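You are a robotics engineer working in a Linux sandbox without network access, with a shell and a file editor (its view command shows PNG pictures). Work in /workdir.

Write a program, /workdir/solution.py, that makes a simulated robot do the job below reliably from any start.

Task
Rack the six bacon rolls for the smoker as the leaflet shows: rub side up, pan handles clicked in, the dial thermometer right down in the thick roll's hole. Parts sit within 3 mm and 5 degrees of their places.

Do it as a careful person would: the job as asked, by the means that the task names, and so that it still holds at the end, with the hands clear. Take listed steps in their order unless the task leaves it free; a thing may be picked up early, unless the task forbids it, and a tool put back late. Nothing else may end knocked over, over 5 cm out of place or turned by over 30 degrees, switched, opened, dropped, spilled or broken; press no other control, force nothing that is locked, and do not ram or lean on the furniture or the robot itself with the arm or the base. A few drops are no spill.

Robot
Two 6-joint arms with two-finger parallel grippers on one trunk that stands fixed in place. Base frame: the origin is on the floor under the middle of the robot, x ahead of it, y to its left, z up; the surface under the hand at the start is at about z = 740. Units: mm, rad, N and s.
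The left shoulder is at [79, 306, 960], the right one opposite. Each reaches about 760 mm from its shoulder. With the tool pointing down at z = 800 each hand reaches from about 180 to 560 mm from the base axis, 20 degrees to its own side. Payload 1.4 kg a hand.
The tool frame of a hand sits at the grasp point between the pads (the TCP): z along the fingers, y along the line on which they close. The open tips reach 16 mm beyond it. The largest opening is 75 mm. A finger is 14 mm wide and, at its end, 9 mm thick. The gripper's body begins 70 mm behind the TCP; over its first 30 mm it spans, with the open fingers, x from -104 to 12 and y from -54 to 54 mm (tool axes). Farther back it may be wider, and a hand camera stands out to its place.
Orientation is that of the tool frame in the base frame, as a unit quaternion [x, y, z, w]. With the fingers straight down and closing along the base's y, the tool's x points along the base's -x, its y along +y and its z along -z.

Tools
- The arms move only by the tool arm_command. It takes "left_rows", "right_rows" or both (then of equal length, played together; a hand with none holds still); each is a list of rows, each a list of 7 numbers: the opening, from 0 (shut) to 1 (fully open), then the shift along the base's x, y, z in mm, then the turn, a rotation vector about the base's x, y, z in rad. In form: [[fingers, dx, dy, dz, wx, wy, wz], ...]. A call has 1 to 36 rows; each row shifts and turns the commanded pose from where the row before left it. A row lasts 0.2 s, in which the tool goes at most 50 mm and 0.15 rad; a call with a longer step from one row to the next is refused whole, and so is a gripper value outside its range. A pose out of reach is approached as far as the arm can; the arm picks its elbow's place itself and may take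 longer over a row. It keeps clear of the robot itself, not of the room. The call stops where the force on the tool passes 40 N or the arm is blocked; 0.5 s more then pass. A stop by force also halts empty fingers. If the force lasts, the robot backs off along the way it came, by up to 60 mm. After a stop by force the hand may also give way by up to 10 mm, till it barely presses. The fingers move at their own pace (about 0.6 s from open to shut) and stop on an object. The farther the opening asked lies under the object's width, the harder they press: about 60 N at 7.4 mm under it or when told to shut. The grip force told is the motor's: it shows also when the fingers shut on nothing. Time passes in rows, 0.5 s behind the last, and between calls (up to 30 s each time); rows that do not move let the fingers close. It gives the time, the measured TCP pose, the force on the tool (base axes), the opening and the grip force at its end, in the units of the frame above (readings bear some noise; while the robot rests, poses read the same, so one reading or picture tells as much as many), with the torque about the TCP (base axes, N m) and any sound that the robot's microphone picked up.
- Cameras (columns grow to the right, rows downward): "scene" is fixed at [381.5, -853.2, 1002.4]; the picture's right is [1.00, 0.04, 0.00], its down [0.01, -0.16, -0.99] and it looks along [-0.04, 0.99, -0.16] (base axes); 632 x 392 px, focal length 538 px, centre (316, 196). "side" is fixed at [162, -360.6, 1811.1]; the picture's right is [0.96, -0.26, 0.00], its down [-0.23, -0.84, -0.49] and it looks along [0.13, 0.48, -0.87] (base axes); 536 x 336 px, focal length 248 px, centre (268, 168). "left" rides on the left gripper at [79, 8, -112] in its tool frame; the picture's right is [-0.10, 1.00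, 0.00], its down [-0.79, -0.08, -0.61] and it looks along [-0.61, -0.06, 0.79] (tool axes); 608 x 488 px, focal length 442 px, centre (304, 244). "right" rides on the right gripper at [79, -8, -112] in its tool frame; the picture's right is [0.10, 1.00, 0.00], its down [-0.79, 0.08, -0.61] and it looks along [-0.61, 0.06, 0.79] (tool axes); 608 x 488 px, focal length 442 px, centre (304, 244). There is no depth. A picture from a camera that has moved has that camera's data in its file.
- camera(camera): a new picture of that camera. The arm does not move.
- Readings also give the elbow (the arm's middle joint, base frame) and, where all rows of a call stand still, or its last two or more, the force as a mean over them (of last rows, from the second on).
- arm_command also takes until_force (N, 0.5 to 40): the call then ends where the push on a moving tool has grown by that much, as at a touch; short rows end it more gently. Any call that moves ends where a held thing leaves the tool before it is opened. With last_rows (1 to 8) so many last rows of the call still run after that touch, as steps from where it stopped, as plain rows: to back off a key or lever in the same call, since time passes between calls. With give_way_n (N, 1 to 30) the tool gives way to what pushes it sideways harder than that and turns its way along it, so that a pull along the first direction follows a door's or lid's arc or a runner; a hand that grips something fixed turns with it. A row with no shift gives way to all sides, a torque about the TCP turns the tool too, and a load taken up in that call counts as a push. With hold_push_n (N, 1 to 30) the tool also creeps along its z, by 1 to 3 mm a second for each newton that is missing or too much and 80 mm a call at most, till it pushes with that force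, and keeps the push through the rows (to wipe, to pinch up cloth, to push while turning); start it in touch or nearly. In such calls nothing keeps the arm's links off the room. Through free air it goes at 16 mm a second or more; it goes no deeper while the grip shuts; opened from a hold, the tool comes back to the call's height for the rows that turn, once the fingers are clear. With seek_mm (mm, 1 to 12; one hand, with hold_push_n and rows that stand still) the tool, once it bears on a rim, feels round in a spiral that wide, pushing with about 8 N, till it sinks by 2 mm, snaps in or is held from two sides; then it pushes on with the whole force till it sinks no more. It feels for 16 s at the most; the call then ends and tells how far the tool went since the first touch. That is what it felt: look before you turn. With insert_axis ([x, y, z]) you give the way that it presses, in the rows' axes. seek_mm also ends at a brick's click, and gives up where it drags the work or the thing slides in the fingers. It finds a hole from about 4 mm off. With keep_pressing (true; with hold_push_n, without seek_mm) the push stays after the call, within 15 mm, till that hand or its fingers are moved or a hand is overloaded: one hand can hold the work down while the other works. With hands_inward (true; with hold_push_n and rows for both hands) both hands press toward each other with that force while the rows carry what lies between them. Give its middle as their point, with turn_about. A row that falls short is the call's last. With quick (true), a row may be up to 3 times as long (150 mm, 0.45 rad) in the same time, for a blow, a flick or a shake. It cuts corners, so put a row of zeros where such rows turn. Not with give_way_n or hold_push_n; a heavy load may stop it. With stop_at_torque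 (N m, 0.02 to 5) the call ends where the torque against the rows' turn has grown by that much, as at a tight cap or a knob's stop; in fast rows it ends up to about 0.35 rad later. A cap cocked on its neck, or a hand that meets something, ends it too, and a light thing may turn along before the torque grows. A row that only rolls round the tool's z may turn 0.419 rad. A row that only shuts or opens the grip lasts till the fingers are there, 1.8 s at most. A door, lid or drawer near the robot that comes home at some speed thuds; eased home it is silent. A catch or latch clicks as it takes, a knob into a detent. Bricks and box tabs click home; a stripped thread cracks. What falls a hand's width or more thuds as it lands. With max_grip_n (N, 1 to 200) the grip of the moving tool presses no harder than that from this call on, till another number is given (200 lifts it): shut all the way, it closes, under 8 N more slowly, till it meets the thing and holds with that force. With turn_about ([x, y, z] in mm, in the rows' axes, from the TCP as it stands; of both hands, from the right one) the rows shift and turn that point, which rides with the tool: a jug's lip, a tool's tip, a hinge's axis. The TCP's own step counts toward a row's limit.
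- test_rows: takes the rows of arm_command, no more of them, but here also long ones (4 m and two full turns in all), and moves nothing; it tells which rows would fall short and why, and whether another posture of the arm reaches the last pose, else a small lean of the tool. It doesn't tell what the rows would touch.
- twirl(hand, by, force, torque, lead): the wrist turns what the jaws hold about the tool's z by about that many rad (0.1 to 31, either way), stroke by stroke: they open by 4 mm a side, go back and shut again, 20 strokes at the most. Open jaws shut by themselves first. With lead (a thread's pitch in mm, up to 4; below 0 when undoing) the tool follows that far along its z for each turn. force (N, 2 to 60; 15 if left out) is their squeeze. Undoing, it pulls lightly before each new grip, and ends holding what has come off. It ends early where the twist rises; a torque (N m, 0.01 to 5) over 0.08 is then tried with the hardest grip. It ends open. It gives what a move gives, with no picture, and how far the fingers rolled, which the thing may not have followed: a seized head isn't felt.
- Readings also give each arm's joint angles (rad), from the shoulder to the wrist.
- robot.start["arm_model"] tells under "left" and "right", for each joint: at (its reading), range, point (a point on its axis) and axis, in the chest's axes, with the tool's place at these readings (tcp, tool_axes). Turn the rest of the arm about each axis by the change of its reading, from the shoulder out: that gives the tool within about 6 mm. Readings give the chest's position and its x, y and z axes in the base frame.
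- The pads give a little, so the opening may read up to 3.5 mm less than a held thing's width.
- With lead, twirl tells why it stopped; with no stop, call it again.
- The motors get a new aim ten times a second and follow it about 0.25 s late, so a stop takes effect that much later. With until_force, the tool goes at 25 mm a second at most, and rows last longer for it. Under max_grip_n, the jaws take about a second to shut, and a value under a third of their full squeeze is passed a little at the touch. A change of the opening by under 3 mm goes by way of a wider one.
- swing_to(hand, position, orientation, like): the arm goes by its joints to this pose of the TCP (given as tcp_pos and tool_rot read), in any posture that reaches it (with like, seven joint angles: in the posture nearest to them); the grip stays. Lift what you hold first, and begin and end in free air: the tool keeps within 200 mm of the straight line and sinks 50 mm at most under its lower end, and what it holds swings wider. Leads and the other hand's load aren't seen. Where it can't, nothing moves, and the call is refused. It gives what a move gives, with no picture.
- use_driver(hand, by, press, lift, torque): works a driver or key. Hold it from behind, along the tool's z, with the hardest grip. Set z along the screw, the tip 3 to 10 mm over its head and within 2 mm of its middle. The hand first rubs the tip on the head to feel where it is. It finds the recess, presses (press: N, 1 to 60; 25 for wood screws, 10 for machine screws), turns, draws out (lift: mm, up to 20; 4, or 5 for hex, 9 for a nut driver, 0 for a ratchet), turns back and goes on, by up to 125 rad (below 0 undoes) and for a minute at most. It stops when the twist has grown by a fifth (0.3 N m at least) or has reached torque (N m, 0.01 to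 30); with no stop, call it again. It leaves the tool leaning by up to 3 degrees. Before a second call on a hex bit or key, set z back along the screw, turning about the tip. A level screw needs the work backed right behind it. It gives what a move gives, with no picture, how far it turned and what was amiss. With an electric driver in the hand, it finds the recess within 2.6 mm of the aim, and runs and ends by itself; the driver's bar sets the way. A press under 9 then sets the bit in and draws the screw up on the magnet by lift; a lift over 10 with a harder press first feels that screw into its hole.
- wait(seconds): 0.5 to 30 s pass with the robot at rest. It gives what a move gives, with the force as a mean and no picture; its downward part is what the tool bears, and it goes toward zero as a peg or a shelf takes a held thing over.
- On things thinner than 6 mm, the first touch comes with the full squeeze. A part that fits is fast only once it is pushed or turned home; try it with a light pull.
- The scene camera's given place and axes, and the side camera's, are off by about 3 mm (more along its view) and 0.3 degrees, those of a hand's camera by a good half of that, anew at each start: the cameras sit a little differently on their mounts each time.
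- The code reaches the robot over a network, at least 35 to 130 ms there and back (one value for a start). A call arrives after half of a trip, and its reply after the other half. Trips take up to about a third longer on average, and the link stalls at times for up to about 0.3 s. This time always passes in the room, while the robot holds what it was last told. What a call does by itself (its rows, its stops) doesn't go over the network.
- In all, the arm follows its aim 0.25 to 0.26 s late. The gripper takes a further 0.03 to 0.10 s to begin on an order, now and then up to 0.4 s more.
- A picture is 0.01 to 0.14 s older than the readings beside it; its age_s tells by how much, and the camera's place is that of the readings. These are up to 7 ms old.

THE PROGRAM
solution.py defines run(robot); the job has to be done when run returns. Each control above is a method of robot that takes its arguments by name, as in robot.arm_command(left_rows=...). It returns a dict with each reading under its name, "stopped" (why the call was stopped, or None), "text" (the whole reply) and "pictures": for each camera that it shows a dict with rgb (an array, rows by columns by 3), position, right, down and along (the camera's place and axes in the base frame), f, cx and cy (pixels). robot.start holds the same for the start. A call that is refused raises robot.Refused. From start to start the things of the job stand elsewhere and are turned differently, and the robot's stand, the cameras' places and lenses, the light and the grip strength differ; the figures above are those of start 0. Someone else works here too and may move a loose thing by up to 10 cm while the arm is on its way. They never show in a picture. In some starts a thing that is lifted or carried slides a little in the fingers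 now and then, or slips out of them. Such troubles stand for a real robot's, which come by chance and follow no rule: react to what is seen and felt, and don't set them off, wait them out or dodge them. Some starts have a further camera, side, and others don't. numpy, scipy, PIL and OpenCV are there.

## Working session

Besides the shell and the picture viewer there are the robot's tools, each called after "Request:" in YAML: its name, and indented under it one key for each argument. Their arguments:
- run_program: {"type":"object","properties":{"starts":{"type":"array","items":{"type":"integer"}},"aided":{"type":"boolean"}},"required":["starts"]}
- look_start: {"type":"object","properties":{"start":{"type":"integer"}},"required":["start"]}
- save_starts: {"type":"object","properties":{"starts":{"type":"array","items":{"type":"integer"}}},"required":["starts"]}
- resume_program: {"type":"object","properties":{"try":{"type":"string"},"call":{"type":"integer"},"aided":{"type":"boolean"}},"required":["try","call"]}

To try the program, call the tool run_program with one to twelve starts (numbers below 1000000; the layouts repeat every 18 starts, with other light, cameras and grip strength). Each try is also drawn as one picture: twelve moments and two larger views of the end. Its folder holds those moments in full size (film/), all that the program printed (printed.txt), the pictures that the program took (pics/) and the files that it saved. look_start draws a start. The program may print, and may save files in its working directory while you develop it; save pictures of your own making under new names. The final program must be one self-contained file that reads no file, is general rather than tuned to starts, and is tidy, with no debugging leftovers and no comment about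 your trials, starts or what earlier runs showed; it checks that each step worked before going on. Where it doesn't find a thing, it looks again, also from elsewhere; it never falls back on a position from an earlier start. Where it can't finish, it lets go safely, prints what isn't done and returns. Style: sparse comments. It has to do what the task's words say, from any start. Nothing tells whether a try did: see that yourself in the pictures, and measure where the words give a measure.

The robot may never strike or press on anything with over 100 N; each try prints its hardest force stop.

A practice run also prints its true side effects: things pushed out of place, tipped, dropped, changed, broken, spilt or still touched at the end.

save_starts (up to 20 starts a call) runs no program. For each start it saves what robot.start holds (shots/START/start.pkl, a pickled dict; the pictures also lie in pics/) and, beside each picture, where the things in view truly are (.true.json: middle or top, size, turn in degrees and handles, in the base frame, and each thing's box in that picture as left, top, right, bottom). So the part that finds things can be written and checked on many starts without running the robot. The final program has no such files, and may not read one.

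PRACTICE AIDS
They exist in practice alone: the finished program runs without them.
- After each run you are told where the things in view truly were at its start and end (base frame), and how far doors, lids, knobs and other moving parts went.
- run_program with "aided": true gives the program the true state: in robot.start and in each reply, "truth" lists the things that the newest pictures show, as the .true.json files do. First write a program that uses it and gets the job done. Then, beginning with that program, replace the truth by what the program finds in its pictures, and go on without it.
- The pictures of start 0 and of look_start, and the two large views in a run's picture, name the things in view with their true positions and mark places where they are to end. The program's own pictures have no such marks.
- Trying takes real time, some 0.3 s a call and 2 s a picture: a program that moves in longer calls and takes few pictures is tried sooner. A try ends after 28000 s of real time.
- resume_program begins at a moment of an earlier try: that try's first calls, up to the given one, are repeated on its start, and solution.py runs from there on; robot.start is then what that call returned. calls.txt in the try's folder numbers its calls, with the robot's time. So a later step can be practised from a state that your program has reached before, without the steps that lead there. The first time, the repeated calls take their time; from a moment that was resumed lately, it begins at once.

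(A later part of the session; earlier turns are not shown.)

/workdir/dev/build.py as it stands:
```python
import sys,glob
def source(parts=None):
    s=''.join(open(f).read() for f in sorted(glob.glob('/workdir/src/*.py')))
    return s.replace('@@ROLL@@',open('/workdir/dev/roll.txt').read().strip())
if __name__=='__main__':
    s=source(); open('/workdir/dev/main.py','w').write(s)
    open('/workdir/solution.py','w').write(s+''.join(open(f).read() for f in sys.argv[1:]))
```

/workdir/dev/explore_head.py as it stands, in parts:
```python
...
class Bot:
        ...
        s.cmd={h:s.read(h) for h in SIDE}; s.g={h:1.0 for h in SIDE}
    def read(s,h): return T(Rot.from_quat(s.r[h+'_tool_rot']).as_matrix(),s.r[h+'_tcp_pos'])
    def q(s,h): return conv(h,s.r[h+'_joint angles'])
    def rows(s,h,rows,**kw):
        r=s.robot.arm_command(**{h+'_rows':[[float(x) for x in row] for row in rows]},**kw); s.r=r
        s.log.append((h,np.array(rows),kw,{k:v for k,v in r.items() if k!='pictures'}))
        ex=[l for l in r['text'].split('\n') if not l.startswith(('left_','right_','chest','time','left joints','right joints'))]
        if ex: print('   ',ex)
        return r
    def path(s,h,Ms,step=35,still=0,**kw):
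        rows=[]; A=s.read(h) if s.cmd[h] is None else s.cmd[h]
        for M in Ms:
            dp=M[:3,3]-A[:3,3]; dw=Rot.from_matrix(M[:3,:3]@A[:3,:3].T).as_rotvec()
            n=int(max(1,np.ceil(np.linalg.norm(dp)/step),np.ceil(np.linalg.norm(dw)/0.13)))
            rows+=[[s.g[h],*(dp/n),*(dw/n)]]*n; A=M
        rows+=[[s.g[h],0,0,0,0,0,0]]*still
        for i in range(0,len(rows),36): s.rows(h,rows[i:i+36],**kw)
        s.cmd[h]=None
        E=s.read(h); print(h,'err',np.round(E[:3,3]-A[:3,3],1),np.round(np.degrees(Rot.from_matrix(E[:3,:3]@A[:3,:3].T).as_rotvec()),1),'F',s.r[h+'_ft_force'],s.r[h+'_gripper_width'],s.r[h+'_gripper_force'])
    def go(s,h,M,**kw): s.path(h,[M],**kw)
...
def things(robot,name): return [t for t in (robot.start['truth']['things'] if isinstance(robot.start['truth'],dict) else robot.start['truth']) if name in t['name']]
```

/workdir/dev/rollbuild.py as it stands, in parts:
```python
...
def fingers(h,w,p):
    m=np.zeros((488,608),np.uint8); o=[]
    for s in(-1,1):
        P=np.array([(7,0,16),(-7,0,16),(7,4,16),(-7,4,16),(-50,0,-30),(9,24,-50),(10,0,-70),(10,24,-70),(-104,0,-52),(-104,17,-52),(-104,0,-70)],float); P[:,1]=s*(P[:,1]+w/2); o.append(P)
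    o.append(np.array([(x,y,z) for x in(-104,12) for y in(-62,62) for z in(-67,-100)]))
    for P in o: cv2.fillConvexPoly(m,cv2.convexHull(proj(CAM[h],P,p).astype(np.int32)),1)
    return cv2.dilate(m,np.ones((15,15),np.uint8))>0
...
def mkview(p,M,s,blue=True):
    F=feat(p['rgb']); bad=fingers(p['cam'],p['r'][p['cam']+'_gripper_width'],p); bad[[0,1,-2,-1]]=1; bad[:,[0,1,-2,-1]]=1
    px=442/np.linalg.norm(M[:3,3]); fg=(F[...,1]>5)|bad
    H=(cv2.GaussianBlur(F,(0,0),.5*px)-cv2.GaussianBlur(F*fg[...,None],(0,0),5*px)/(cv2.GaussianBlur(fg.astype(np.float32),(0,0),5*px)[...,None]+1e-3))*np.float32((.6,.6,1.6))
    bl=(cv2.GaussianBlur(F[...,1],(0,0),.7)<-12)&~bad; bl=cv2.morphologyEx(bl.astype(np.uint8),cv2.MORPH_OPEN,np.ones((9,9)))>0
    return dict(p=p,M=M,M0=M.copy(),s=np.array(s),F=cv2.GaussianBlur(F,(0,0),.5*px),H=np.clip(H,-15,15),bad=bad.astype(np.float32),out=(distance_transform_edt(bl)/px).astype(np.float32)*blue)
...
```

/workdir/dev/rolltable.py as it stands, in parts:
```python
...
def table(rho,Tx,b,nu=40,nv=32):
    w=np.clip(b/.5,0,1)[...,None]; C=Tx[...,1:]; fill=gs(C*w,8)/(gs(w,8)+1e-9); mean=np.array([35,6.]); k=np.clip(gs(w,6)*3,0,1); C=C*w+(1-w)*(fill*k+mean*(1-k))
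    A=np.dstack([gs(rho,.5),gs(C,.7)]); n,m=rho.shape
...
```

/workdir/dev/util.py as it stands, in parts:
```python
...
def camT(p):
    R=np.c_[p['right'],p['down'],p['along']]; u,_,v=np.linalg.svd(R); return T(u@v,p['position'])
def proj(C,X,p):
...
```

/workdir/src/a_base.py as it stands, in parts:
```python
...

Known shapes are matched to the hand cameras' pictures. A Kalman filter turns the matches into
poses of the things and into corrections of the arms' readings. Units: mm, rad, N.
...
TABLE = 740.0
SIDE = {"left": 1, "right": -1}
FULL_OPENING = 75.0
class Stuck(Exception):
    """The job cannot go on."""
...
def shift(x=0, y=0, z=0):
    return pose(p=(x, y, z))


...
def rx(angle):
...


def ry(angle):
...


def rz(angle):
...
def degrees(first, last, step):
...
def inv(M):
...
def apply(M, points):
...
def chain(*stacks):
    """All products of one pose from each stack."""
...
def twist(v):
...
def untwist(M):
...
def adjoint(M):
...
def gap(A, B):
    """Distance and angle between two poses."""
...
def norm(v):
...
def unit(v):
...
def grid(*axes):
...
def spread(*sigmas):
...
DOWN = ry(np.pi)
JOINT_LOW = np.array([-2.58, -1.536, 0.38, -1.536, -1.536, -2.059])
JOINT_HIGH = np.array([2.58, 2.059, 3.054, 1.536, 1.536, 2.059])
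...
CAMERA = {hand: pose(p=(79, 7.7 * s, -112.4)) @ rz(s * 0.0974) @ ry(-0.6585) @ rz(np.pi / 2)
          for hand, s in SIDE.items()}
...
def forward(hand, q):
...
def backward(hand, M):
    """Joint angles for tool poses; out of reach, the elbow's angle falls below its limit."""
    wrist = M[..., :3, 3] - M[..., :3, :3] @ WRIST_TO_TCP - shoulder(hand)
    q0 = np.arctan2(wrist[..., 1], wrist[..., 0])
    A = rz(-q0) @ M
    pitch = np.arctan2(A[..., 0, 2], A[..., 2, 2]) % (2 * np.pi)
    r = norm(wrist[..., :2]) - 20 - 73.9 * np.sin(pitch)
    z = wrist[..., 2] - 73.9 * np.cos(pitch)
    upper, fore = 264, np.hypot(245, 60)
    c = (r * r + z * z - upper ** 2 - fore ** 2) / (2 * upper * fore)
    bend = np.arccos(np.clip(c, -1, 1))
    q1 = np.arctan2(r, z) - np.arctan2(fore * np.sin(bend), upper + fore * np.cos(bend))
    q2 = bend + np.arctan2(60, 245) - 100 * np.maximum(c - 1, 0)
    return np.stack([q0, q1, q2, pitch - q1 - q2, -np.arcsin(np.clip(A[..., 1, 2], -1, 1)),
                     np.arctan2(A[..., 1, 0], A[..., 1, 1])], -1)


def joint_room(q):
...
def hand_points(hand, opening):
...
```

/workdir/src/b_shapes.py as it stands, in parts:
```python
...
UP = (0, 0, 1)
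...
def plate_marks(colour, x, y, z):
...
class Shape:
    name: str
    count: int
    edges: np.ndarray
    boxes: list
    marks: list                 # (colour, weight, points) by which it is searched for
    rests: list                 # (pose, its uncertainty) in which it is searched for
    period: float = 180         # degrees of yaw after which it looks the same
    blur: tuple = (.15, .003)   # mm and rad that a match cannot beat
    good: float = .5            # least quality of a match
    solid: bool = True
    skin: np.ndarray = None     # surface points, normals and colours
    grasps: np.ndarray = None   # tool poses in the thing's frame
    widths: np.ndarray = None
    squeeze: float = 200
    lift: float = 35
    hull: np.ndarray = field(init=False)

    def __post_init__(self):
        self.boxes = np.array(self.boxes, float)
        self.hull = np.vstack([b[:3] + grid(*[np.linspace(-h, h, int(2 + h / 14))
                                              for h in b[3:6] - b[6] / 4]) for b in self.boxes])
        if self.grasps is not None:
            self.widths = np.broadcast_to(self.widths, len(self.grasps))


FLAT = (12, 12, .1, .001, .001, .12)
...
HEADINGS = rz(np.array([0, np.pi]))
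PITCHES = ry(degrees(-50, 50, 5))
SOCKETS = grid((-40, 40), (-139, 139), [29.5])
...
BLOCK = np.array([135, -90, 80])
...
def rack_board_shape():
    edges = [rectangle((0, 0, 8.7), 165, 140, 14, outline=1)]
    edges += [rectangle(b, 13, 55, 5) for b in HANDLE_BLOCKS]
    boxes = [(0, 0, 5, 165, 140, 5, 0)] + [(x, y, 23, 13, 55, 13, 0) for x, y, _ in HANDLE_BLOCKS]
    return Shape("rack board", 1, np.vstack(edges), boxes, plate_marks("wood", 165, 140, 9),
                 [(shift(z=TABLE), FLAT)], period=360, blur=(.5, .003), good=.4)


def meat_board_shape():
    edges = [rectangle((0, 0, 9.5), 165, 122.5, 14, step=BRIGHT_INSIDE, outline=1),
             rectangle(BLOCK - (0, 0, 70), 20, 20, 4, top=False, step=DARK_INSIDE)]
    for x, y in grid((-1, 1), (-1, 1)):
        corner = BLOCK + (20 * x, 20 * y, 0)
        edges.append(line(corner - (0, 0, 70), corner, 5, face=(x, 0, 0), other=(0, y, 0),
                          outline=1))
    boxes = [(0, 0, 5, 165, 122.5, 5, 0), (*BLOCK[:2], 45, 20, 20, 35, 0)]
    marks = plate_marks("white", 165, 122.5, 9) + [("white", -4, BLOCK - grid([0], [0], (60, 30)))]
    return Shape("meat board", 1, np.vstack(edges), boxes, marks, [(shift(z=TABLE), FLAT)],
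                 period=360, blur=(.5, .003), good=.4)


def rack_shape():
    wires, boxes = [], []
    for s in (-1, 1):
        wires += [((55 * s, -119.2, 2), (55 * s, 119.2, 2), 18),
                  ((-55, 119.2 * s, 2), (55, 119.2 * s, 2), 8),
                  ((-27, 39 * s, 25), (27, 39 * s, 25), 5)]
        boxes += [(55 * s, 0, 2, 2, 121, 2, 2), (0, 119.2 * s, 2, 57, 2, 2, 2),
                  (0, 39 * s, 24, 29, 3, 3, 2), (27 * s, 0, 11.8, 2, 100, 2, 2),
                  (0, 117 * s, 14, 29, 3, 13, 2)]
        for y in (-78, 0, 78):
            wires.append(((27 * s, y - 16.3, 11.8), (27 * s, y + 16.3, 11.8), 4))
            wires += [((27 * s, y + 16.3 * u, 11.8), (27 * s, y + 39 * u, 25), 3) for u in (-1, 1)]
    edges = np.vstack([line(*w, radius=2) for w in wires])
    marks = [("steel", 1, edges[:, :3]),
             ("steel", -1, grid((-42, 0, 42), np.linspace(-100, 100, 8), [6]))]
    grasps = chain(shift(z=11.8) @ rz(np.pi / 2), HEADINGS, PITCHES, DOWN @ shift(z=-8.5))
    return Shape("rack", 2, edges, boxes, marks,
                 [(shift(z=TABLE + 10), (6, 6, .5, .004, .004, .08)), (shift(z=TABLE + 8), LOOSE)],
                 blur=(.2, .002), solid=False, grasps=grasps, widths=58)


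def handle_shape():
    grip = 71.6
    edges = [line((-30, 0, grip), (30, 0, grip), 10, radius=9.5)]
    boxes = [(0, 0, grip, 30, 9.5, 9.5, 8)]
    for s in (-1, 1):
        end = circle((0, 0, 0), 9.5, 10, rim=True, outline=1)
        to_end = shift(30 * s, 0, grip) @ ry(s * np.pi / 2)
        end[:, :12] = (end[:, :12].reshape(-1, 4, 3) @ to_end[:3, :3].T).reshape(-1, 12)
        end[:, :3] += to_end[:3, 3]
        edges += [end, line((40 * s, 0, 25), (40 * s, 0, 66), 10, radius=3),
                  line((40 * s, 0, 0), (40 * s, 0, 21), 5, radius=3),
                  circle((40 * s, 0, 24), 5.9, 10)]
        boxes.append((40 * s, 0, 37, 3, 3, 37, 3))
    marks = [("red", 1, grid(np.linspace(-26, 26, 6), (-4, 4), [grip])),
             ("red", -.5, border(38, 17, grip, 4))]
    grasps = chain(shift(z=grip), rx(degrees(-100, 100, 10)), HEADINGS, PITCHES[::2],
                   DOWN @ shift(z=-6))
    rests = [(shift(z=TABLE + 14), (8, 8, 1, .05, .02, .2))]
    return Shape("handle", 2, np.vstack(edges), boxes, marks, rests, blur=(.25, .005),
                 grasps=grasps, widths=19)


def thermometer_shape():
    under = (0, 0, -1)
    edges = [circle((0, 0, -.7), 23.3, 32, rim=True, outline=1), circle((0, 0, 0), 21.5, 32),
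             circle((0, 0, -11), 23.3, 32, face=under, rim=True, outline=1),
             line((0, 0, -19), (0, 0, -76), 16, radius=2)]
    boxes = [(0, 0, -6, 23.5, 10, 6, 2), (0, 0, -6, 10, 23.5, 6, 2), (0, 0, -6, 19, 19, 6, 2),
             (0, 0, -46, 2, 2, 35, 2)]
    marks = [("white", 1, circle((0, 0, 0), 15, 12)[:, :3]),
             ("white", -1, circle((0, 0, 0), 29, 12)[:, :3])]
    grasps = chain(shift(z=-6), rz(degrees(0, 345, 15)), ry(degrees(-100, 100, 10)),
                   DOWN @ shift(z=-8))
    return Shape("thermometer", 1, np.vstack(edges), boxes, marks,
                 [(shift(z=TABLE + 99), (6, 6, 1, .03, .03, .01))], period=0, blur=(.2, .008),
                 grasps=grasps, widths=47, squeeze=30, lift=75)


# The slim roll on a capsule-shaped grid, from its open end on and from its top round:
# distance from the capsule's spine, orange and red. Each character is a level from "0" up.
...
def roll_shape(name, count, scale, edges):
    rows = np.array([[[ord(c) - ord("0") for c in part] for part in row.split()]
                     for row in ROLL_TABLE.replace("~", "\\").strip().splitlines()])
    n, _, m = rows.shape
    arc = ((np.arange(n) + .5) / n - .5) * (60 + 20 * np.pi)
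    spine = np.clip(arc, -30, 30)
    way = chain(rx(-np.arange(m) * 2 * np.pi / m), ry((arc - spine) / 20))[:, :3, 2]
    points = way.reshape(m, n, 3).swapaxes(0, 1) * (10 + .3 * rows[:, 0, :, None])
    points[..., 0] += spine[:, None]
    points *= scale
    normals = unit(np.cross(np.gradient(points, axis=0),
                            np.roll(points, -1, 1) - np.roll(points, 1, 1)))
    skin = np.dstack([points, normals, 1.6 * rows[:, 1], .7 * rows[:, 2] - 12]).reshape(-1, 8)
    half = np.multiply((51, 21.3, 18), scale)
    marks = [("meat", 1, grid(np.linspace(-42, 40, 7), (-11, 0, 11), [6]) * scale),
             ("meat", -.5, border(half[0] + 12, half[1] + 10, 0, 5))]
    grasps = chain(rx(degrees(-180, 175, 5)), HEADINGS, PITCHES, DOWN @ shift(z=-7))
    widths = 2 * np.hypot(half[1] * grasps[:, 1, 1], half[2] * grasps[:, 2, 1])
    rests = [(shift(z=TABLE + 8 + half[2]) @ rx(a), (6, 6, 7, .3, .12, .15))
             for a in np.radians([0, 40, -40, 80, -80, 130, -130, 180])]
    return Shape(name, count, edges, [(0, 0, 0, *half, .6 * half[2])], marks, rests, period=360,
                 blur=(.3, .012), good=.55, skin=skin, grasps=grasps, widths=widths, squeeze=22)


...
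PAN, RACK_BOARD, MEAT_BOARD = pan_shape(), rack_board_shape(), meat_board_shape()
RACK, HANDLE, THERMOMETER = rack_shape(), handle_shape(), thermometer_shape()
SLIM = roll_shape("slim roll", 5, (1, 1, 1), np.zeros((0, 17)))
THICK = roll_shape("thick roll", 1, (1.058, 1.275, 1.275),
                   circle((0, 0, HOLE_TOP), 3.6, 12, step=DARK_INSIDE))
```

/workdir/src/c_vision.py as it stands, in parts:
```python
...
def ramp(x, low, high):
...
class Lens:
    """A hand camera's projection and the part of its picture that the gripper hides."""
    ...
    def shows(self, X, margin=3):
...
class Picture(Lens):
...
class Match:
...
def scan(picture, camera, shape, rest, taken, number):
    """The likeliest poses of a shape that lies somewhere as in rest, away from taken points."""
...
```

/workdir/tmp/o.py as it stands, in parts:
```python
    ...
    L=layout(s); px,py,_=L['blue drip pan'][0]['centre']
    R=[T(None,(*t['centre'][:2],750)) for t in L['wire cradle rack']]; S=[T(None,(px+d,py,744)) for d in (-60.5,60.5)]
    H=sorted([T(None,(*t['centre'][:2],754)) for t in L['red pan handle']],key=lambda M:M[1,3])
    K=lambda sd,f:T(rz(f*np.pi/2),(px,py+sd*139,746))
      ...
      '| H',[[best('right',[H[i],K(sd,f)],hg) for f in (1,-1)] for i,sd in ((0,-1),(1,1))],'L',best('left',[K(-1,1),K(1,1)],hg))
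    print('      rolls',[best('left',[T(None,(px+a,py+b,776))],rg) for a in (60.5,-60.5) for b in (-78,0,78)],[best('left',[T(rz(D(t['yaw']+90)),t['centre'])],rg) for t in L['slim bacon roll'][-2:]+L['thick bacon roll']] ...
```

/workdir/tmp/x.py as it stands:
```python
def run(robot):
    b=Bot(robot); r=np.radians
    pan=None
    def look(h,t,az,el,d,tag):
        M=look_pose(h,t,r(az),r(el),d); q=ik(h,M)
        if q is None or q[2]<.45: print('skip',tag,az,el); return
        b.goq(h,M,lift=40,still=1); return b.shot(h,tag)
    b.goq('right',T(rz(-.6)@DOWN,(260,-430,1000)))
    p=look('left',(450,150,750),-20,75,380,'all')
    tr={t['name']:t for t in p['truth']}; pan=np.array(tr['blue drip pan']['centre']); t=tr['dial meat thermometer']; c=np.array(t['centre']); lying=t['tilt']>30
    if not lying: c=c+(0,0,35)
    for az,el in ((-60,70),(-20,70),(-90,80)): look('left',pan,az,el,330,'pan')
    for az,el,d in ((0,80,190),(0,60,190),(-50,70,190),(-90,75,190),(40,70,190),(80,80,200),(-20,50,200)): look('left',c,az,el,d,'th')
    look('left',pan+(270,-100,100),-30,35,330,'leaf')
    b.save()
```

```bash
cd /workdir; python - <<'E'
import re
s=open('src/b_shapes.py').read()
s=s.replace('''    period: float = 180         # degrees of yaw after which it looks the same
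''','''    period: float = 180         # degrees of yaw after which its marks repeat
    variants: np.ndarray = None  # turns of the thing that its marks do not tell apart
''')
s=s.replace('''        if self.grasps is not None:
''','''        if self.variants is None:
            self.variants = np.eye(4)[None]
        if self.grasps is not None:
''')
s=s.replace('''[(shift(z=TABLE), FLAT)], period=360, blur=(.5, .003), good=.4)''','''[(shift(z=TABLE), FLAT)], variants=HEADINGS, blur=(.5, .003), good=.4)''')
s=s.replace('''    marks = plate_marks("white", 165, 122.5, 9) + [("white", -4, BLOCK - grid([0], [0], (60, 30)))]
    return Shape("meat board", 1, np.vstack(edges), boxes, marks, [(shift(z=TABLE), FLAT)],
                 period=360, blur=(.5, .003), good=.4)''','''    return Shape("meat board", 1, np.vstack(edges), boxes, plate_marks("white", 165, 122.5, 9),
                 [(shift(z=TABLE), FLAT)], variants=HEADINGS, blur=(.5, .003), good=.4)''')
s=s.replace('''    grasps = chain(shift(z=11.8) @ rz(np.pi / 2), HEADINGS, PITCHES, DOWN @ shift(z=-8.5))
''','''    leaning = [ry(a) @ DOWN @ shift(z=-8.5 - 5 * abs(np.sin(a))) for a in degrees(-40, 40, 5)]
    grasps = chain(shift(z=11.8) @ rz(np.pi / 2), HEADINGS, leaning)
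''')
s=s.replace('PITCHES = ry(degrees(-50, 50, 5))','PITCHES = ry(degrees(-52.5, 52.5, 7.5))').replace('PITCHES[::2]','PITCHES')
s=s.replace('rx(degrees(-180, 175, 5))','rx(degrees(-180, 172.5, 7.5))')
s=s.replace('''    rests = [(shift(z=TABLE + 8 + half[2]) @ rx(a), (6, 6, 7, .3, .12, .15))
             for a in np.radians([0, 40, -40, 80, -80, 130, -130, 180])]
    return Shape(name, count, edges, [(0, 0, 0, *half, .6 * half[2])], marks, rests, period=360,
                 blur''','''    rests = [(shift(z=TABLE + 9 + half[2]), (6, 6, 7, .25, .12, .15))]
    variants = chain(HEADINGS, rx(np.radians([0, 40, -40, 80, -80, 130, -130, 180])))
    return Shape(name, count, edges, [(0, 0, 0, *half, .6 * half[2])], marks, rests,
                 variants=variants[np.argsort(-variants[:, 2, 2], kind="stable")],
                 blur''')
open('src/b_shapes.py','w').write(s)
E
cat > src/d_world.py <<'E'


# ---------------------------------------------------------------- what is known

# An arm's errors: joint offsets, joint sag, base shift, a part that changes with posture, and
# the camera's seat.
ARM_ERROR = np.hstack([[.05] * 6, 1e-4, [.015] * 4, 1e-4, [20] * 3, [.6] * 3, [.0025] * 3,
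                       [1.8] * 3, [.004] * 3])
POSTURE_ERROR = np.arange(15, 21)
ARM_STATE = {"left": np.arange(27), "right": 27 + np.arange(27)}
SLIP = spread(2, .4, 2, .01, .06, .01)          # in the tool frame


@dataclass(eq=False)
class Thing:
    shape: Shape
    pose: np.ndarray            # in the base frame, or in the camera of the hand that holds it
    state: np.ndarray
    holder: str = None
    lost: bool = False


def turned(M):
    """Carries a covariance from a frame's parent axes into the frame's own."""
    return adjoint(pose(M[:3, :3].T))


def box_distance(points, boxes):
    out = abs(points[:, None] - boxes[:, :3]) - boxes[:, 3:6] + boxes[:, 6:]
    return (norm(np.maximum(out, 0)) + np.minimum(out.max(-1), 0) - boxes[:, 6]).min(1)


class World:
    """A Kalman filter over both arms' errors and all things' poses."""

    def __init__(self):
        self.error = {hand: np.zeros(27) for hand in SIDE}
        self.P = spread(ARM_ERROR, ARM_ERROR)
        self.joints, self.things, self.slopes = {}, [], {}
        self.fences = [(np.array([[0, 0, 950, 125, 230, 70, 0], [0, 0, 700, 110, 110, 300, 0],
                                  [200, 900, 700, 400, 230, 260, 0]], float), np.eye(4))]

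    def all(self, *shapes):
        return [t for t in self.things if t.shape in shapes]

    def held(self, hand):
        return next((t for t in self.things if t.holder == hand), None)

    # the arms

    def moved(self, hand, q):
        if hand in self.joints:
            far, angle = gap(forward(hand, self.joints[hand]), forward(hand, q))
            keep, i = np.exp(-(far + 200 * angle) / 150), ARM_STATE[hand][POSTURE_ERROR]
            self.error[hand][POSTURE_ERROR] *= keep
            self.P[i] *= keep
            self.P[:, i] *= keep
            self.P[i, i] += (1 - keep ** 2) * ARM_ERROR[POSTURE_ERROR] ** 2
        self.joints[hand] = q
        self.slopes.pop(hand, None)

    @staticmethod
    def levers(hand, q):
        heights = forward(hand, np.vstack([q, q + 1e-4 * np.eye(6)]))[:, 2, 3]
        return (heights[1:] - heights[0]) * 1e4 / 300

    def tool(self, hand, q=None, e=None):
        q = self.joints[hand] if q is None else q
        e = self.error[hand] if e is None else e
        true = q + e[..., :6] + e[..., 6:12] * self.levers(hand, q if q.ndim == 1 else q[0])
        return pose(p=e[..., 12:15]) @ forward(hand, true) @ twist(e[..., 15:21])

    def camera(self, hand, e=None):
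        e = self.error[hand] if e is None else e
        return self.tool(hand, e=e) @ twist(e[..., 21:]) @ CAMERA[hand]

    def camera_slopes(self, hand):
        if hand not in self.slopes:
            nudged = self.camera(hand, self.error[hand] + 1e-5 * np.eye(27))
            self.slopes[hand] = untwist(inv(self.camera(hand)) @ nudged).T * 1e5
        return self.slopes[hand]

    def joints_for(self, hand, tool):
        """The readings at which the tool truly has this pose."""
        e = self.error[hand]
        true = backward(hand, pose(p=-e[12:15]) @ tool @ inv(twist(e[15:21])))
        q = true - e[:6]
        if q.ndim == 1:
            q = q - e[6:12] * self.levers(hand, np.maximum(q, JOINT_LOW))
        q[..., 2] = np.minimum(q[..., 2], true[..., 2] + .12)
        return q

    # the things

    def where(self, thing):
        return self.camera(thing.holder) @ thing.pose if thing.holder else thing.pose

    def in_tool(self, thing):
        return inv(self.tool(thing.holder)) @ self.where(thing)

    def in_camera(self, thing, hand):
        """The thing's pose in a camera, and how that changes with the filter's state."""
        M = inv(self.camera(hand)) @ self.where(thing)
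        J = np.zeros((6, len(self.P)))
        J[:, thing.state] = np.eye(6)
        J[:, ARM_STATE[hand]] -= adjoint(inv(M)) @ self.camera_slopes(hand)
        if thing.holder:
            J[:, ARM_STATE[thing.holder]] += (adjoint(inv(thing.pose))
                                              @ self.camera_slopes(thing.holder))
        return M, J

    def add(self, shape):
        self.things.append(Thing(shape, np.eye(4), len(self.P) + np.arange(6)))
        self.P = np.pad(self.P, (0, 6))
        return self.things[-1]

    def reset(self, thing, M, covariance):
        self.P[thing.state] = self.P[:, thing.state] = 0
        thing.pose, thing.lost = M, False
        self.loosen(thing, covariance)

    def loosen(self, thing, covariance):
        self.P[np.ix_(thing.state, thing.state)] += covariance

    def slack(self, thing, size):
        """Covariance for having slipped in the fingers, or having been pushed."""
        if thing.holder:
            A = adjoint(inv(self.in_tool(thing)))
            return A @ SLIP @ A.T * size ** 2
        if thing.shape.grasps is None:
            return spread(2, 2, .01, 1e-4, 1e-4, .015) * size ** 2
        return spread(2, 2, 1, .04, .02, .03) * size ** 2

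    def hand_over(self, thing, hand):
        """From now on the thing rides with this hand, or with None stays where it is."""
        arm, F = hand or thing.holder, np.eye(len(self.P))
        M = inv(self.camera(arm)) @ self.where(thing)
        F[np.ix_(thing.state, ARM_STATE[arm])] = ((-1 if hand else 1) * adjoint(inv(M))
                                                  @ self.camera_slopes(arm))
        self.P = F @ self.P @ F.T
        thing.pose, thing.holder = M if hand else self.where(thing), hand

    def surprise(self, thing, hand, found):
        M, J = self.in_camera(thing, hand)
        miss = untwist(inv(M) @ found.pose)
        return miss @ np.linalg.solve(J @ self.P @ J.T + found.covariance, miss)

    def update(self, thing, hand, found):
        total = np.zeros(len(self.P))
        for _ in range(2):
            M, J = self.in_camera(thing, hand)
            K = np.linalg.solve(J @ self.P @ J.T + found.covariance, J @ self.P).T
            step = K @ (untwist(inv(M) @ found.pose) + J @ total) - total
            total += step
            for arm in SIDE:
                self.error[arm] += step[ARM_STATE[arm]]
            for other in self.things:
                other.pose = other.pose @ twist(step[other.state])
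        self.P -= K @ J @ self.P
        self.P = (self.P + self.P.T) / 2

    # pictures

    def blockers(self, hand, *skip):
        frames, halves = [np.zeros((0, 4, 4))], [np.zeros((0, 3))]
        for thing in self.things:
            if thing.shape.solid and not thing.lost and thing not in skip:
                frames.append(inv(self.where(thing) @ pose(p=thing.shape.boxes[:, :3])))
                halves.append(thing.shape.boxes[:, 3:6])
        return np.vstack(frames) @ self.camera(hand), np.vstack(halves)

    def track(self, picture):
        """Matches the known things. Gives for each one in sight whether it was there."""
        hand, seen = picture.hand, {}
        for thing in self.things:
            M, J = self.in_camera(thing, hand)
            if thing.lost or not picture.shows(apply(M, thing.shape.hull)).any():
                continue
            self.loosen(thing, self.slack(thing, .03))
            S, blockers = J @ self.P @ J.T + spread([.4] * 3, [.004] * 3), self.blockers(hand, thing)
            for size in (0, 1, 3):
                slack = self.slack(thing, size)
                found = match(picture, thing.shape, M, S + slack, blockers)
                if found is None or found.share < (.35 if size else .15):
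                    break
                before = self.P.copy()
                self.loosen(thing, slack)
                seen[thing] = (found.quality > thing.shape.good
                               and self.surprise(thing, hand, found) < 25)
                if seen[thing]:
                    self.update(thing, hand, found)
                    break
                self.P = before
                if found.share < .5:
                    del seen[thing]
        return seen

    def discover(self, picture, shapes, seen):
        """Searches a picture for things of these shapes, besides those seen in it."""
        hand = picture.hand
        for k, (rest, _) in enumerate(shapes[0].rests):
            known = [t for t in self.all(*shapes) if seen.get(t)]
            missing = sum(s.count for s in shapes) - len(known)
            taken = [self.where(t)[:3, 3] for t in known]
            for hit in scan(picture, self.camera(hand), shapes[0], rest, taken, missing + 1):
                best = self.examine(picture, shapes, k, hit @ inv(rest))
                if best and not any(seen.get(t) and self.overlap(t, best[1])
                                    for t in self.all(*shapes)):
                    thing = self.adopt(hand, seen, *best)
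                    if thing:
                        seen[thing] = True

    def overlap(self, thing, M):
        return norm(self.where(thing)[:3, 3] - M[:3, 3]) < 30

    def examine(self, picture, shapes, k, spot):
        """The best match among the shapes and their variants at a spot on the table."""
        hand, best = picture.hand, None
        arm = self.P[np.ix_(ARM_STATE[hand], ARM_STATE[hand])]
        near = [t for t in self.all(*shapes) if self.overlap(t, spot @ shapes[0].rests[k][0])]
        blockers = self.blockers(hand, *near)
        for n, variant in enumerate(shapes[0].variants):
            for shape in shapes:
                rest, sigma = shape.rests[k]
                M = spot @ rest @ variant
                A = turned(rest @ variant)
                guess = inv(self.camera(hand)) @ M
                J = adjoint(inv(guess)) @ self.camera_slopes(hand)
                S = J @ arm @ J.T
                # The search has already told where in the picture it is.
                across = np.c_[guess[:2, :3], np.zeros((2, 3))] @ S
                S -= across.T @ np.linalg.solve(across[:, :3] @ guess[:2, :3].T + np.eye(2), across)
                found = match(picture, shape, guess, S + A @ spread(sigma) @ A.T, blockers)
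                if (found and found.share > .55 and found.quality > shape.good + .05
                        and (best is None or found.quality > best[3].quality)):
                    free = spread(np.add(sigma, (40, 40, 0, 0, 0, .4)))
                    best = shape, M, A @ free @ A.T, found
            if n % 2 and best and best[3].quality > best[0].good + .15:
                break
        return best

    def adopt(self, hand, seen, shape, M, covariance, found):
        others = sorted((t for t in self.all(shape) if not seen.get(t) and not t.holder),
                        key=lambda t: norm(t.pose[:3, 3] - M[:3, 3]))
        for thing, twin in itertools.product(others, HEADINGS[:1 + (len(shape.variants) == 1)]):
            A = adjoint(twin)
            alike = Match(found.pose @ twin, A @ found.covariance @ A.T, found.quality, found.share)
            if not thing.lost and self.surprise(thing, hand, alike) < 40:
                self.update(thing, hand, alike)
                return thing
        thing = next((t for t in others if t.lost or self.overlap(t, M)), None)
        if thing is None and len(self.all(shape)) < shape.count:
            thing = self.add(shape)
        if thing:
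            self.reset(thing, M, covariance)
            self.update(thing, hand, found)
        return thing

    # room

    def clearance(self, points, *skip):
        """For each set of points, how far it keeps from everything (up to 30 mm)."""
        least = np.minimum(points[..., 2].min(-1) - TABLE, 30)
        bodies = [(t.shape.boxes, t.pose) for t in self.things
                  if not (t.holder or t.lost or t in skip)]
        which = np.repeat(np.arange(len(points)), points.shape[1])
        points = points.reshape(-1, 3)
        for boxes, M in bodies + self.fences:
            local = apply(inv(M), points)
            near = np.all((local > (boxes[:, :3] - boxes[:, 3:6]).min(0) - 30)
                          & (local < (boxes[:, :3] + boxes[:, 3:6]).max(0) + 30), 1)
            np.minimum.at(least, which[near], box_distance(local[near], boxes))
        return least
E
cat > src/e_plan.py <<'E'


# ---------------------------------------------------------------- planning

STEP_COST = 12


@dataclass(eq=False)
class Place:
    anchor: Thing
    offset: np.ndarray
    final: bool = True
    cost: float = 0

    @property
    def pose(self):
        return self.anchor.pose @ self.offset


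def backed_off(tool, distance):
    """Tool poses drawn back upward, keeping the fingers in their plane."""
    y = tool[..., :3, 1]
    return pose(p=distance * unit(UP - y[..., 2:] * y)) @ tool


def open_for(width, room):
    return np.minimum(width + room, FULL_OPENING)


def grasp_costs(world, thing, hand, at, grasps, widths, room):
    """How awkward each grasp is, with the thing at each pose; inf where it cannot be done."""
    tools = (at[:, None] @ grasps).reshape(-1, 4, 4)
    openings = np.tile(open_for(widths, room), len(at))
    costs = np.full(len(tools), np.inf)
    lean = .72 if thing.shape is HANDLE else .5
    i = np.flatnonzero((tools[:, 2, 2] < -.3) & (abs(tools[:, 2, 1]) < lean))
    free = joint_room(world.joints_for(hand, tools[i]))
    i, free = i[free > 0], free[free > 0]
    raised = shift(z=thing.shape.lift) @ tools[i]
    free = np.minimum(free, joint_room(world.joints_for(hand, raised)))
    i, free = i[free > 0], free[free > 0]
    shut = hand_points(hand, 0)
    slide = hand_points(hand, 1) - shut
    for part in np.array_split(np.arange(len(i)), 1 + len(i) // 2000):
        k = i[part]
        points = apply(tools[k], shut + slide * openings[k, None, None])
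        clear = world.clearance(points, thing)
        costs[k] = np.where(clear > .5, 0, np.inf) + (
            (np.arccos(-tools[k, 2, 2].clip(-1, 1)) / .5) ** 2 + (tools[k, 2, 1] / .25) ** 2
            + 5 * ramp(-free[part], -.25, 0) ** 2 + 4 * ramp(-clear, -8, 0) ** 2)
    return costs.reshape(len(at), len(grasps))


def twist_costs(shape):
    """Rolls are held best by their flat sides."""
    return (shape.grasps[:, 2, 1] / .4) ** 2 * (shape.skin is not None)


class Plan:
    """The cheapest way to bring a thing to a final place, setting it down on the way if need be."""

    def __init__(self, world, thing, places):
        self.world, self.thing, self.places = world, thing, places
        self.costs = self.all_costs(np.array([p.pose for p in places]), 10)
        self.to_go = np.array([p.cost if p.final else np.inf for p in places])
        for _ in range(4):
            again = STEP_COST + (self.costs + self.onward()).min(1) + [p.cost for p in places]
            self.to_go = np.minimum(self.to_go, again)

    def all_costs(self, at, room):
        shape = self.thing.shape
        return np.hstack([grasp_costs(self.world, self.thing, hand, at, shape.grasps, shape.widths,
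                                      room) + twist_costs(shape) / 2 for hand in SIDE])

    def onward(self):
        return (self.costs + self.to_go[:, None]).min(0)

    def pick(self):
        """Cost, hand, grasp and width for taking the thing where it lies."""
        shape = self.thing.shape
        costs = self.all_costs(self.thing.pose[None], 14)[0] + self.onward()
        hand, k = divmod(costs.argmin(), len(shape.grasps))
        return costs.min(), list(SIDE)[hand], shape.grasps[k], shape.widths[k]

    def put(self, width):
        """Cost and place for setting the thing down as it sits in the hand."""
        grasp = inv(self.world.in_tool(self.thing))[None]
        at = np.array([p.pose for p in self.places])
        costs = grasp_costs(self.world, self.thing, self.thing.holder, at, grasp,
                            np.array([width]), 8)[:, 0] + self.to_go
        return costs.min(), self.places[costs.argmin()]


def joint_path(start, end, rise):
    """From one posture to another, with the wrist raised on the way."""
    t = np.linspace(0, 1, 61)[:, None]
    edge = .22 * (rise > 0)
    along = ramp(t, edge / 2, 1 - edge / 2)
    q = start + (end - start) * along
    reach = 20 + 264 * np.sin(q[:, 1:2]) + 252 * np.sin(q[:, 1:2] + q[:, 2:3] - .24)
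    bump = np.sin(np.pi / 2 * ramp(np.minimum(t, 1 - t), 0, .22))
    q = q + bump * rise / np.maximum(reach, 200) * np.array([0, -1, 0, 1, 0, 0])
    return np.clip(q, np.minimum(JOINT_LOW, np.minimum(start, end)), JOINT_HIGH)


def vantages(hand, target, distances):
    """Tool poses from which the hand's camera sees the target clear of the fingers."""
    tools = chain(rz(degrees(-180, 160, 20)), ry(-degrees(0, 40, 10)), DOWN)
    cameras = tools @ CAMERA[hand]
    ray = cameras[:, :3, :3] @ unit(np.array([0, -.24, 1]))
    return np.vstack([pose(p=target - d * ray - cameras[:, :3, 3]) @ tools for d in distances])
E
cat > src/f_hands.py <<'E'


# ---------------------------------------------------------------- moving and looking

class Dropped(Exception):
    """The held thing has left the fingers."""


class Blocked(Exception):
    """A move did not get through."""


PARKED = {hand: shift(260, 430 * s, 1000) @ rz(.6 * s) @ DOWN for hand, s in SIDE.items()}


class Hands:
    def __init__(self, robot):
        self.robot, self.world = robot, World()
        self.fingers = {hand: 1.0 for hand in SIDE}
        self.parked = set()
        self.picture, self.seen = None, {}
        self.take(robot.start)

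    def take(self, reply):
        self.reply = reply
        for hand in SIDE:
            self.world.moved(hand, backward(hand, self.reading(hand)))

    def reading(self, hand):
        return pose(Rotation.from_quat(self.reply[hand + "_tool_rot"]).as_matrix(),
                    self.reply[hand + "_tcp_pos"])

    def width(self, hand):
        return self.reply[hand + "_gripper_width"]

    def command(self, hand, steps, **options):
        """Plays rows of shifts and turns. Gives why they stopped, if they did."""
        self.parked.discard(hand)
        for first in range(0, len(steps), 36):
            rows = [[self.fingers[hand], *map(float, step)] for step in steps[first:first + 36]]
            self.take(self.robot.arm_command(**{hand + "_rows": rows}, **options))
            thing = self.world.held(hand)
            if thing and self.width(hand) < min(thing.shape.widths.min() * .6, 30):
                self.world.hand_over(thing, None)
                thing.lost = True
                raise Dropped
            if self.reply["stopped"]:
                return self.reply["stopped"]
        return None

    def follow(self, hand, path, pace, **options):
        """Goes through poses as the arm reads them, gently at both ends."""
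        path = np.concatenate([self.reading(hand)[None], path])
        far, angle = gap(path[:-1], path[1:])
        length = np.r_[0, np.cumsum(np.maximum(far / pace, angle / min(.11, pace / 250)) + 1e-6)]
        count = int(length[-1] + 1 + (length[-1] > 2))
        weights = np.minimum(1, np.minimum(np.arange(count), np.arange(count)[::-1]) / 2 + .5)
        marks = np.r_[0, np.cumsum(weights)] / weights.sum() * length[-1]
        i = np.searchsorted(length, marks).clip(1, len(path) - 1)
        part = (marks - length[i - 1]) / (length[i] - length[i - 1])
        poses = path[i - 1] @ twist(untwist(inv(path[i - 1]) @ path[i]) * part[:, None])
        turns = poses[1:, :3, :3] @ poses[:-1, :3, :3].swapaxes(1, 2)
        steps = np.c_[np.diff(poses[:, :3, 3], axis=0), Rotation.from_matrix(turns).as_rotvec()]
        return self.command(hand, steps, **options)

    def move(self, hand, tool, pace=15, **options):
        """Goes straight to a true pose of the tool."""
        q = self.world.joints_for(hand, tool)
        if joint_room(q) < -.06:
            raise Blocked("out of reach")
        return self.follow(hand, forward(hand, q)[None], pace, **options)

    def set_fingers(self, hand, opening, **options):
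        self.fingers[hand] = float(np.clip(opening / FULL_OPENING, 0, 1))
        self.command(hand, np.zeros((1, 6)), **options)

    def body(self, hand):
        """Points on the gripper and on what it holds, in the tool frame."""
        points, thing = hand_points(hand, self.width(hand)), self.world.held(hand)
        if thing:
            points = np.vstack([points, apply(self.world.in_tool(thing), thing.shape.hull)])
        return points

    def travel(self, hand, tool):
        """Goes over everything in the way to a true pose, with the other arm out of the way."""
        world = self.world
        for other in SIDE.keys() - self.parked - {hand}:
            self.park(other)
        self.swing(hand, world.joints_for(hand, tool))

    def swing(self, hand, end):
        world, body, best = self.world, self.body(hand), None
        for rise in (0, 30, 60, 100, 150, 200):
            q = joint_path(world.joints[hand], end, rise)
            tools = world.tool(hand, q)
            clear = world.clearance(apply(tools, body))
            gone = norm(tools[:, None, :3, 3] - tools[[0, -1], :3, 3])
            spare = (clear - np.minimum((clear[[0, -1]] - 1 + gone / 6).min(1), 24)).min()
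            if best is None or spare > best[0]:
                best = spare, q
            if spare >= 0:
                break
        stopped = self.follow(hand, forward(hand, best[1][1:]), 26 if world.held(hand) else 38)
        if stopped:
            raise Blocked(stopped)

    def park(self, hand):
        self.swing(hand, backward(hand, PARKED[hand]))
        self.parked.add(hand)

    def see(self, hand, *wanted):
        """Takes a picture, follows up the known things, and searches it for the wanted shapes."""
        data = self.robot.camera(camera=hand)["pictures"][hand]
        u, _, v = np.linalg.svd(np.c_[data["right"], data["down"], data["along"]])
        camera = pose(u @ v, data["position"])
        self.world.moved(hand, backward(hand, camera @ inv(CAMERA[hand])))
        self.picture, self.seen = Picture(data, hand, self.width(hand)), {}
        if self.world.sure_of(hand):
            self.seen = self.world.track(self.picture)
        for shapes in wanted:
            self.world.discover(self.picture, shapes, self.seen)
        return self.seen

    def look(self, hands, target, points, weights, distances, before):
        """Goes where a camera sees the most of the weighted points, from a new side if it can."""
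        world, best = self.world, None
        for hand in hands:
            lens = Lens(self.robot.start["pictures"][hand], hand, self.width(hand))
            tools = vantages(hand, target, distances)
            q = world.joints_for(hand, tools)
            ok = joint_room(q) > .1
            if ok.any():
                ok[ok] = world.clearance(apply(tools[ok], self.body(hand))) > 29
            if not ok.any():
                continue
            tools, q = tools[ok], q[ok]
            X = apply(inv(tools @ CAMERA[hand]), points)
            shown = lens.shows(X, 12) * ramp(-X[..., 2], -650, -400)
            score = shown @ weights / weights.sum() * (1 - .04 * norm(q - world.joints[hand]))
            score *= 1 - .4 * (1 + tools[:, 2, 2])
            for old in before:
                far, angle = gap(old, tools)
                score *= 1 - .8 * np.exp(-(far / 150) ** 2 - (angle / .7) ** 2)
            k = score.argmax()
            if best is None or score[k] > best[0]:
                best = score[k], hand, tools[k], shown[k]
        if best is None:
            return None, np.zeros(len(points))
        _, hand, tool, shown = best
        self.travel(hand, tool)
        before.append(tool)
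        return hand, shown

    def look_at(self, thing, before, *wanted, hands=None):
        M = self.world.where(thing)
        points = apply(M, thing.shape.hull)
        size = np.ptp(thing.shape.hull, axis=0).max()
        for hand in hands or sorted(SIDE, key=lambda h: (h in self.parked, -SIDE[h] * M[1, 3])):
            if self.look([hand], points.mean(0), points, np.ones(len(points)),
                         np.array([170, 210]) + .6 * size, before)[0]:
                return self.see(hand, *wanted).get(thing)
        return None

    def search(self, near, *wanted):
        """Looks over the table from a spot outward till all things of these shapes are known."""
        def missing():
            return [s for shapes in wanted for s in shapes
                    if sum(not t.lost for t in self.world.all(s)) < s.count]

        cells = grid(np.arange(180, 720, 30), np.arange(-660, 680, 30), [TABLE + 25])
        weights = 1 / (1 + (norm(cells[:, :2] - near[:2]) / 170) ** 4)
        before = []
        for _ in range(16):
            if not missing():
                return
            crowd = np.exp(-(norm(cells[:, None] - cells) / 110) ** 2) @ weights
            target = cells[crowd.argmax()]
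            hands = [h for h in SIDE if SIDE[h] * target[1] > -150 and self.world.sure_of(h)]
            hand, shown = self.look(hands or list(SIDE), target, cells, weights, (300, 370), before)
            weights *= 1 - .8 * np.maximum(shown, .3 * (norm(cells - target) < 80))
            if hand:
                self.see(hand, *[shapes for shapes in wanted if set(shapes) & set(missing())])
        if missing():
            raise Stuck("not found: " + ", ".join(s.name for s in missing()))
E
python - <<'E'
s=open('/workdir/src/d_world.py').read()
s=s.replace('''    def joints_for(self, hand, tool):''','''    def sure_of(self, hand):
        """Whether pictures have told where this hand's camera points."""
        J, i = self.camera_slopes(hand)[3:], ARM_STATE[hand]
        return np.trace(J @ self.P[np.ix_(i, i)] @ J.T) < .07 ** 2

    def joints_for(self, hand, tool):''')
open('/workdir/src/d_world.py','w').write(s)
E
cat > src/g_job.py <<'E'


# ---------------------------------------------------------------- the job

ROLLS = (SLIM, THICK)


class Job(Hands):
    def survey(self):
        world = self.world
        for hand in SIDE:
            self.park(hand)
        self.search(np.array([420, 0]), [PAN])
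        self.pan, = world.all(PAN)
        # The leaflet leans back behind the pan.
        world.fences.append((np.array([[100, 0, 150, 100, 380, 150, 0]], float),
                             shift(*self.pan.pose[:2, 3], TABLE) @ shift(200) @ ry(.45)))
        for hand, wanted in (("left", ([MEAT_BOARD], ROLLS, [THERMOMETER])),
                             ("right", ([RACK_BOARD], [RACK], [HANDLE]))):
            before = []
            for _ in range(3):
                self.look_at(self.pan, before, [PAN], hands=[hand])
            self.search(self.pan.pose[:2, 3] + (0, 330 * SIDE[hand]), *wanted)


def run(robot):
    Job(robot).survey()
E
cat > dev/tail.py <<'E'


# ================================================================ development only
import pickle, time, traceback
np.set_printoptions(precision=1, suppress=True, linewidth=200)
NAMES = {'pan': 'blue drip pan', 'rack': 'wire cradle rack', 'slim roll': 'slim bacon roll', 'thick roll': 'thick bacon roll', 'thermometer': 'dial meat thermometer', 'handle': 'red pan handle', 'rack board': 'rack board', 'meat board': 'white meat board'}
MID = {'pan': 15, 'rack': 13.5, 'thermometer': -40.5, 'handle': 41, 'rack board': 18, 'meat board': 40}
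LOG = dict(calls=[], sees=[]); MATCHES = []
def snapshot(w):
    return dict(error={h: e.copy() for h, e in w.error.items()}, P=w.P.copy(), joints=dict(w.joints), fences=list(w.fences), things=[(t.shape.name, t.pose.copy(), t.holder, t.lost) for t in w.things])
def short(t, w): return f"{t.shape.name.replace(' roll','').replace(' board','B').replace('mometer','')}{w.all(t.shape).index(t) if t.shape.count > 1 else ''}"
class Tap:
    def __init__(s, robot): s.r = robot; s.n = 0; s.start = robot.start; s.Refused = robot.Refused; s.truth = None
    def __getattr__(s, name):
        def call(**kw):
            r = getattr(s.r, name)(**kw); s.n += 1
            if name == 'camera': s.truth = r.get('truth'); s.data = r['pictures'][kw['camera']]
            else:
                LOG['calls'].append((s.n, name, kw, {k: v for k, v in r.items() if k not in ('pictures', 'truth')}))
                ex = [l for l in r['text'].split('\n') if not l.startswith(('left_', 'right_', 'chest', 'time', 'left joints', 'right joints', 'stops so far'))]
                h = 'left' if 'left_rows' in kw else 'right'
                if ex: print(f'   #{s.n}', ' | '.join(ex)[:260], 'F', r[h + '_ft_force'])
            return r
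        return call
_match = match
def match(picture, shape, guess, S, blockers):
    m = _match(picture, shape, guess, S, blockers); MATCHES.append((shape.name, guess, m and (m.pose, m.quality, m.share))); return m
_see = Hands.see
def see(self, hand, *wanted):
    w = self.world; pre = snapshot(w); MATCHES.clear(); t0 = time.process_time(); seen = _see(self, hand, *wanted); tap = self.robot
    LOG['sees'].append(dict(n=tap.n, hand=hand, pre=pre, post=snapshot(w), width=self.width(hand), truth=tap.truth, matches=list(MATCHES), wanted=[[s.name for s in ss] for ss in wanted], data={k: v for k, v in tap.data.items() if k != 'rgb'}))
    out = []; pan = w.all(PAN); tp = [t for t in tap.truth or [] if t['name'] == NAMES['pan']]
    if tp: tap.pan = shift(*tp[0]['centre'][:2], TABLE) @ rz(np.radians(tp[0]['yaw'] + 90))
    for t, ok in seen.items():
        M = inv(w.camera(hand)) @ w.where(t); ms = [m[2] for m in MATCHES if m[0] == t.shape.name and m[2] and norm(m[2][0][:3, 3] - M[:3, 3]) < 30]
        s = short(t, w) + ('' if ok else '!!') + (f' {max(m[1] for m in ms):.2f}/{ms[-1][2]:.1f}' + '*' * min(len(ms) - 1, 2) if ms else '')
        tr = [u for u in tap.truth or [] if u['name'] == NAMES[t.shape.name]]
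        if tr and pan and 'pan' in tap.__dict__ and t.shape is not PAN:
            G = tap.pan @ inv(pan[0].pose)
            if G[0, 0] < 0: G = tap.pan @ rz(np.pi) @ inv(pan[0].pose)
            W = G @ w.where(t) @ shift(z=MID.get(t.shape.name, 0)); u = min(tr, key=lambda u: norm(u['centre'] - W[:3, 3])); e = W[:3, 3] - u['centre']
            per = 180 if t.shape.name in ('rack', 'handle') else 360
            ey = 0 if t.shape is THERMOMETER else (np.degrees(np.arctan2(W[1, 0], W[0, 0])) - u['yaw'] - 90 + per / 2) % per - per / 2
            et = np.degrees(np.arccos(min(W[2, 2], 1))) - u['tilt']
            if abs(e).max() > 1.3 or abs(ey) > 1.5 or abs(et) > 2.5 or t.holder: s += f' ({e[0]:.1f},{e[1]:.1f},{e[2]:.1f};{ey:.0f},{et:.0f})'
        out.append(s)
    print(f' #{tap.n} {hand[0]} {time.process_time() - t0:.1f}s', ', '.join(out)); return seen
Hands.see = see
_run = run
def run(robot):
    try: _run(Tap(robot))
    except Exception: print(traceback.format_exc())
    pickle.dump(LOG, open('log.pkl', 'wb'))
E
python dev/build.py dev/tail.py; python -c "import solution"
```

```text
(no output)
```

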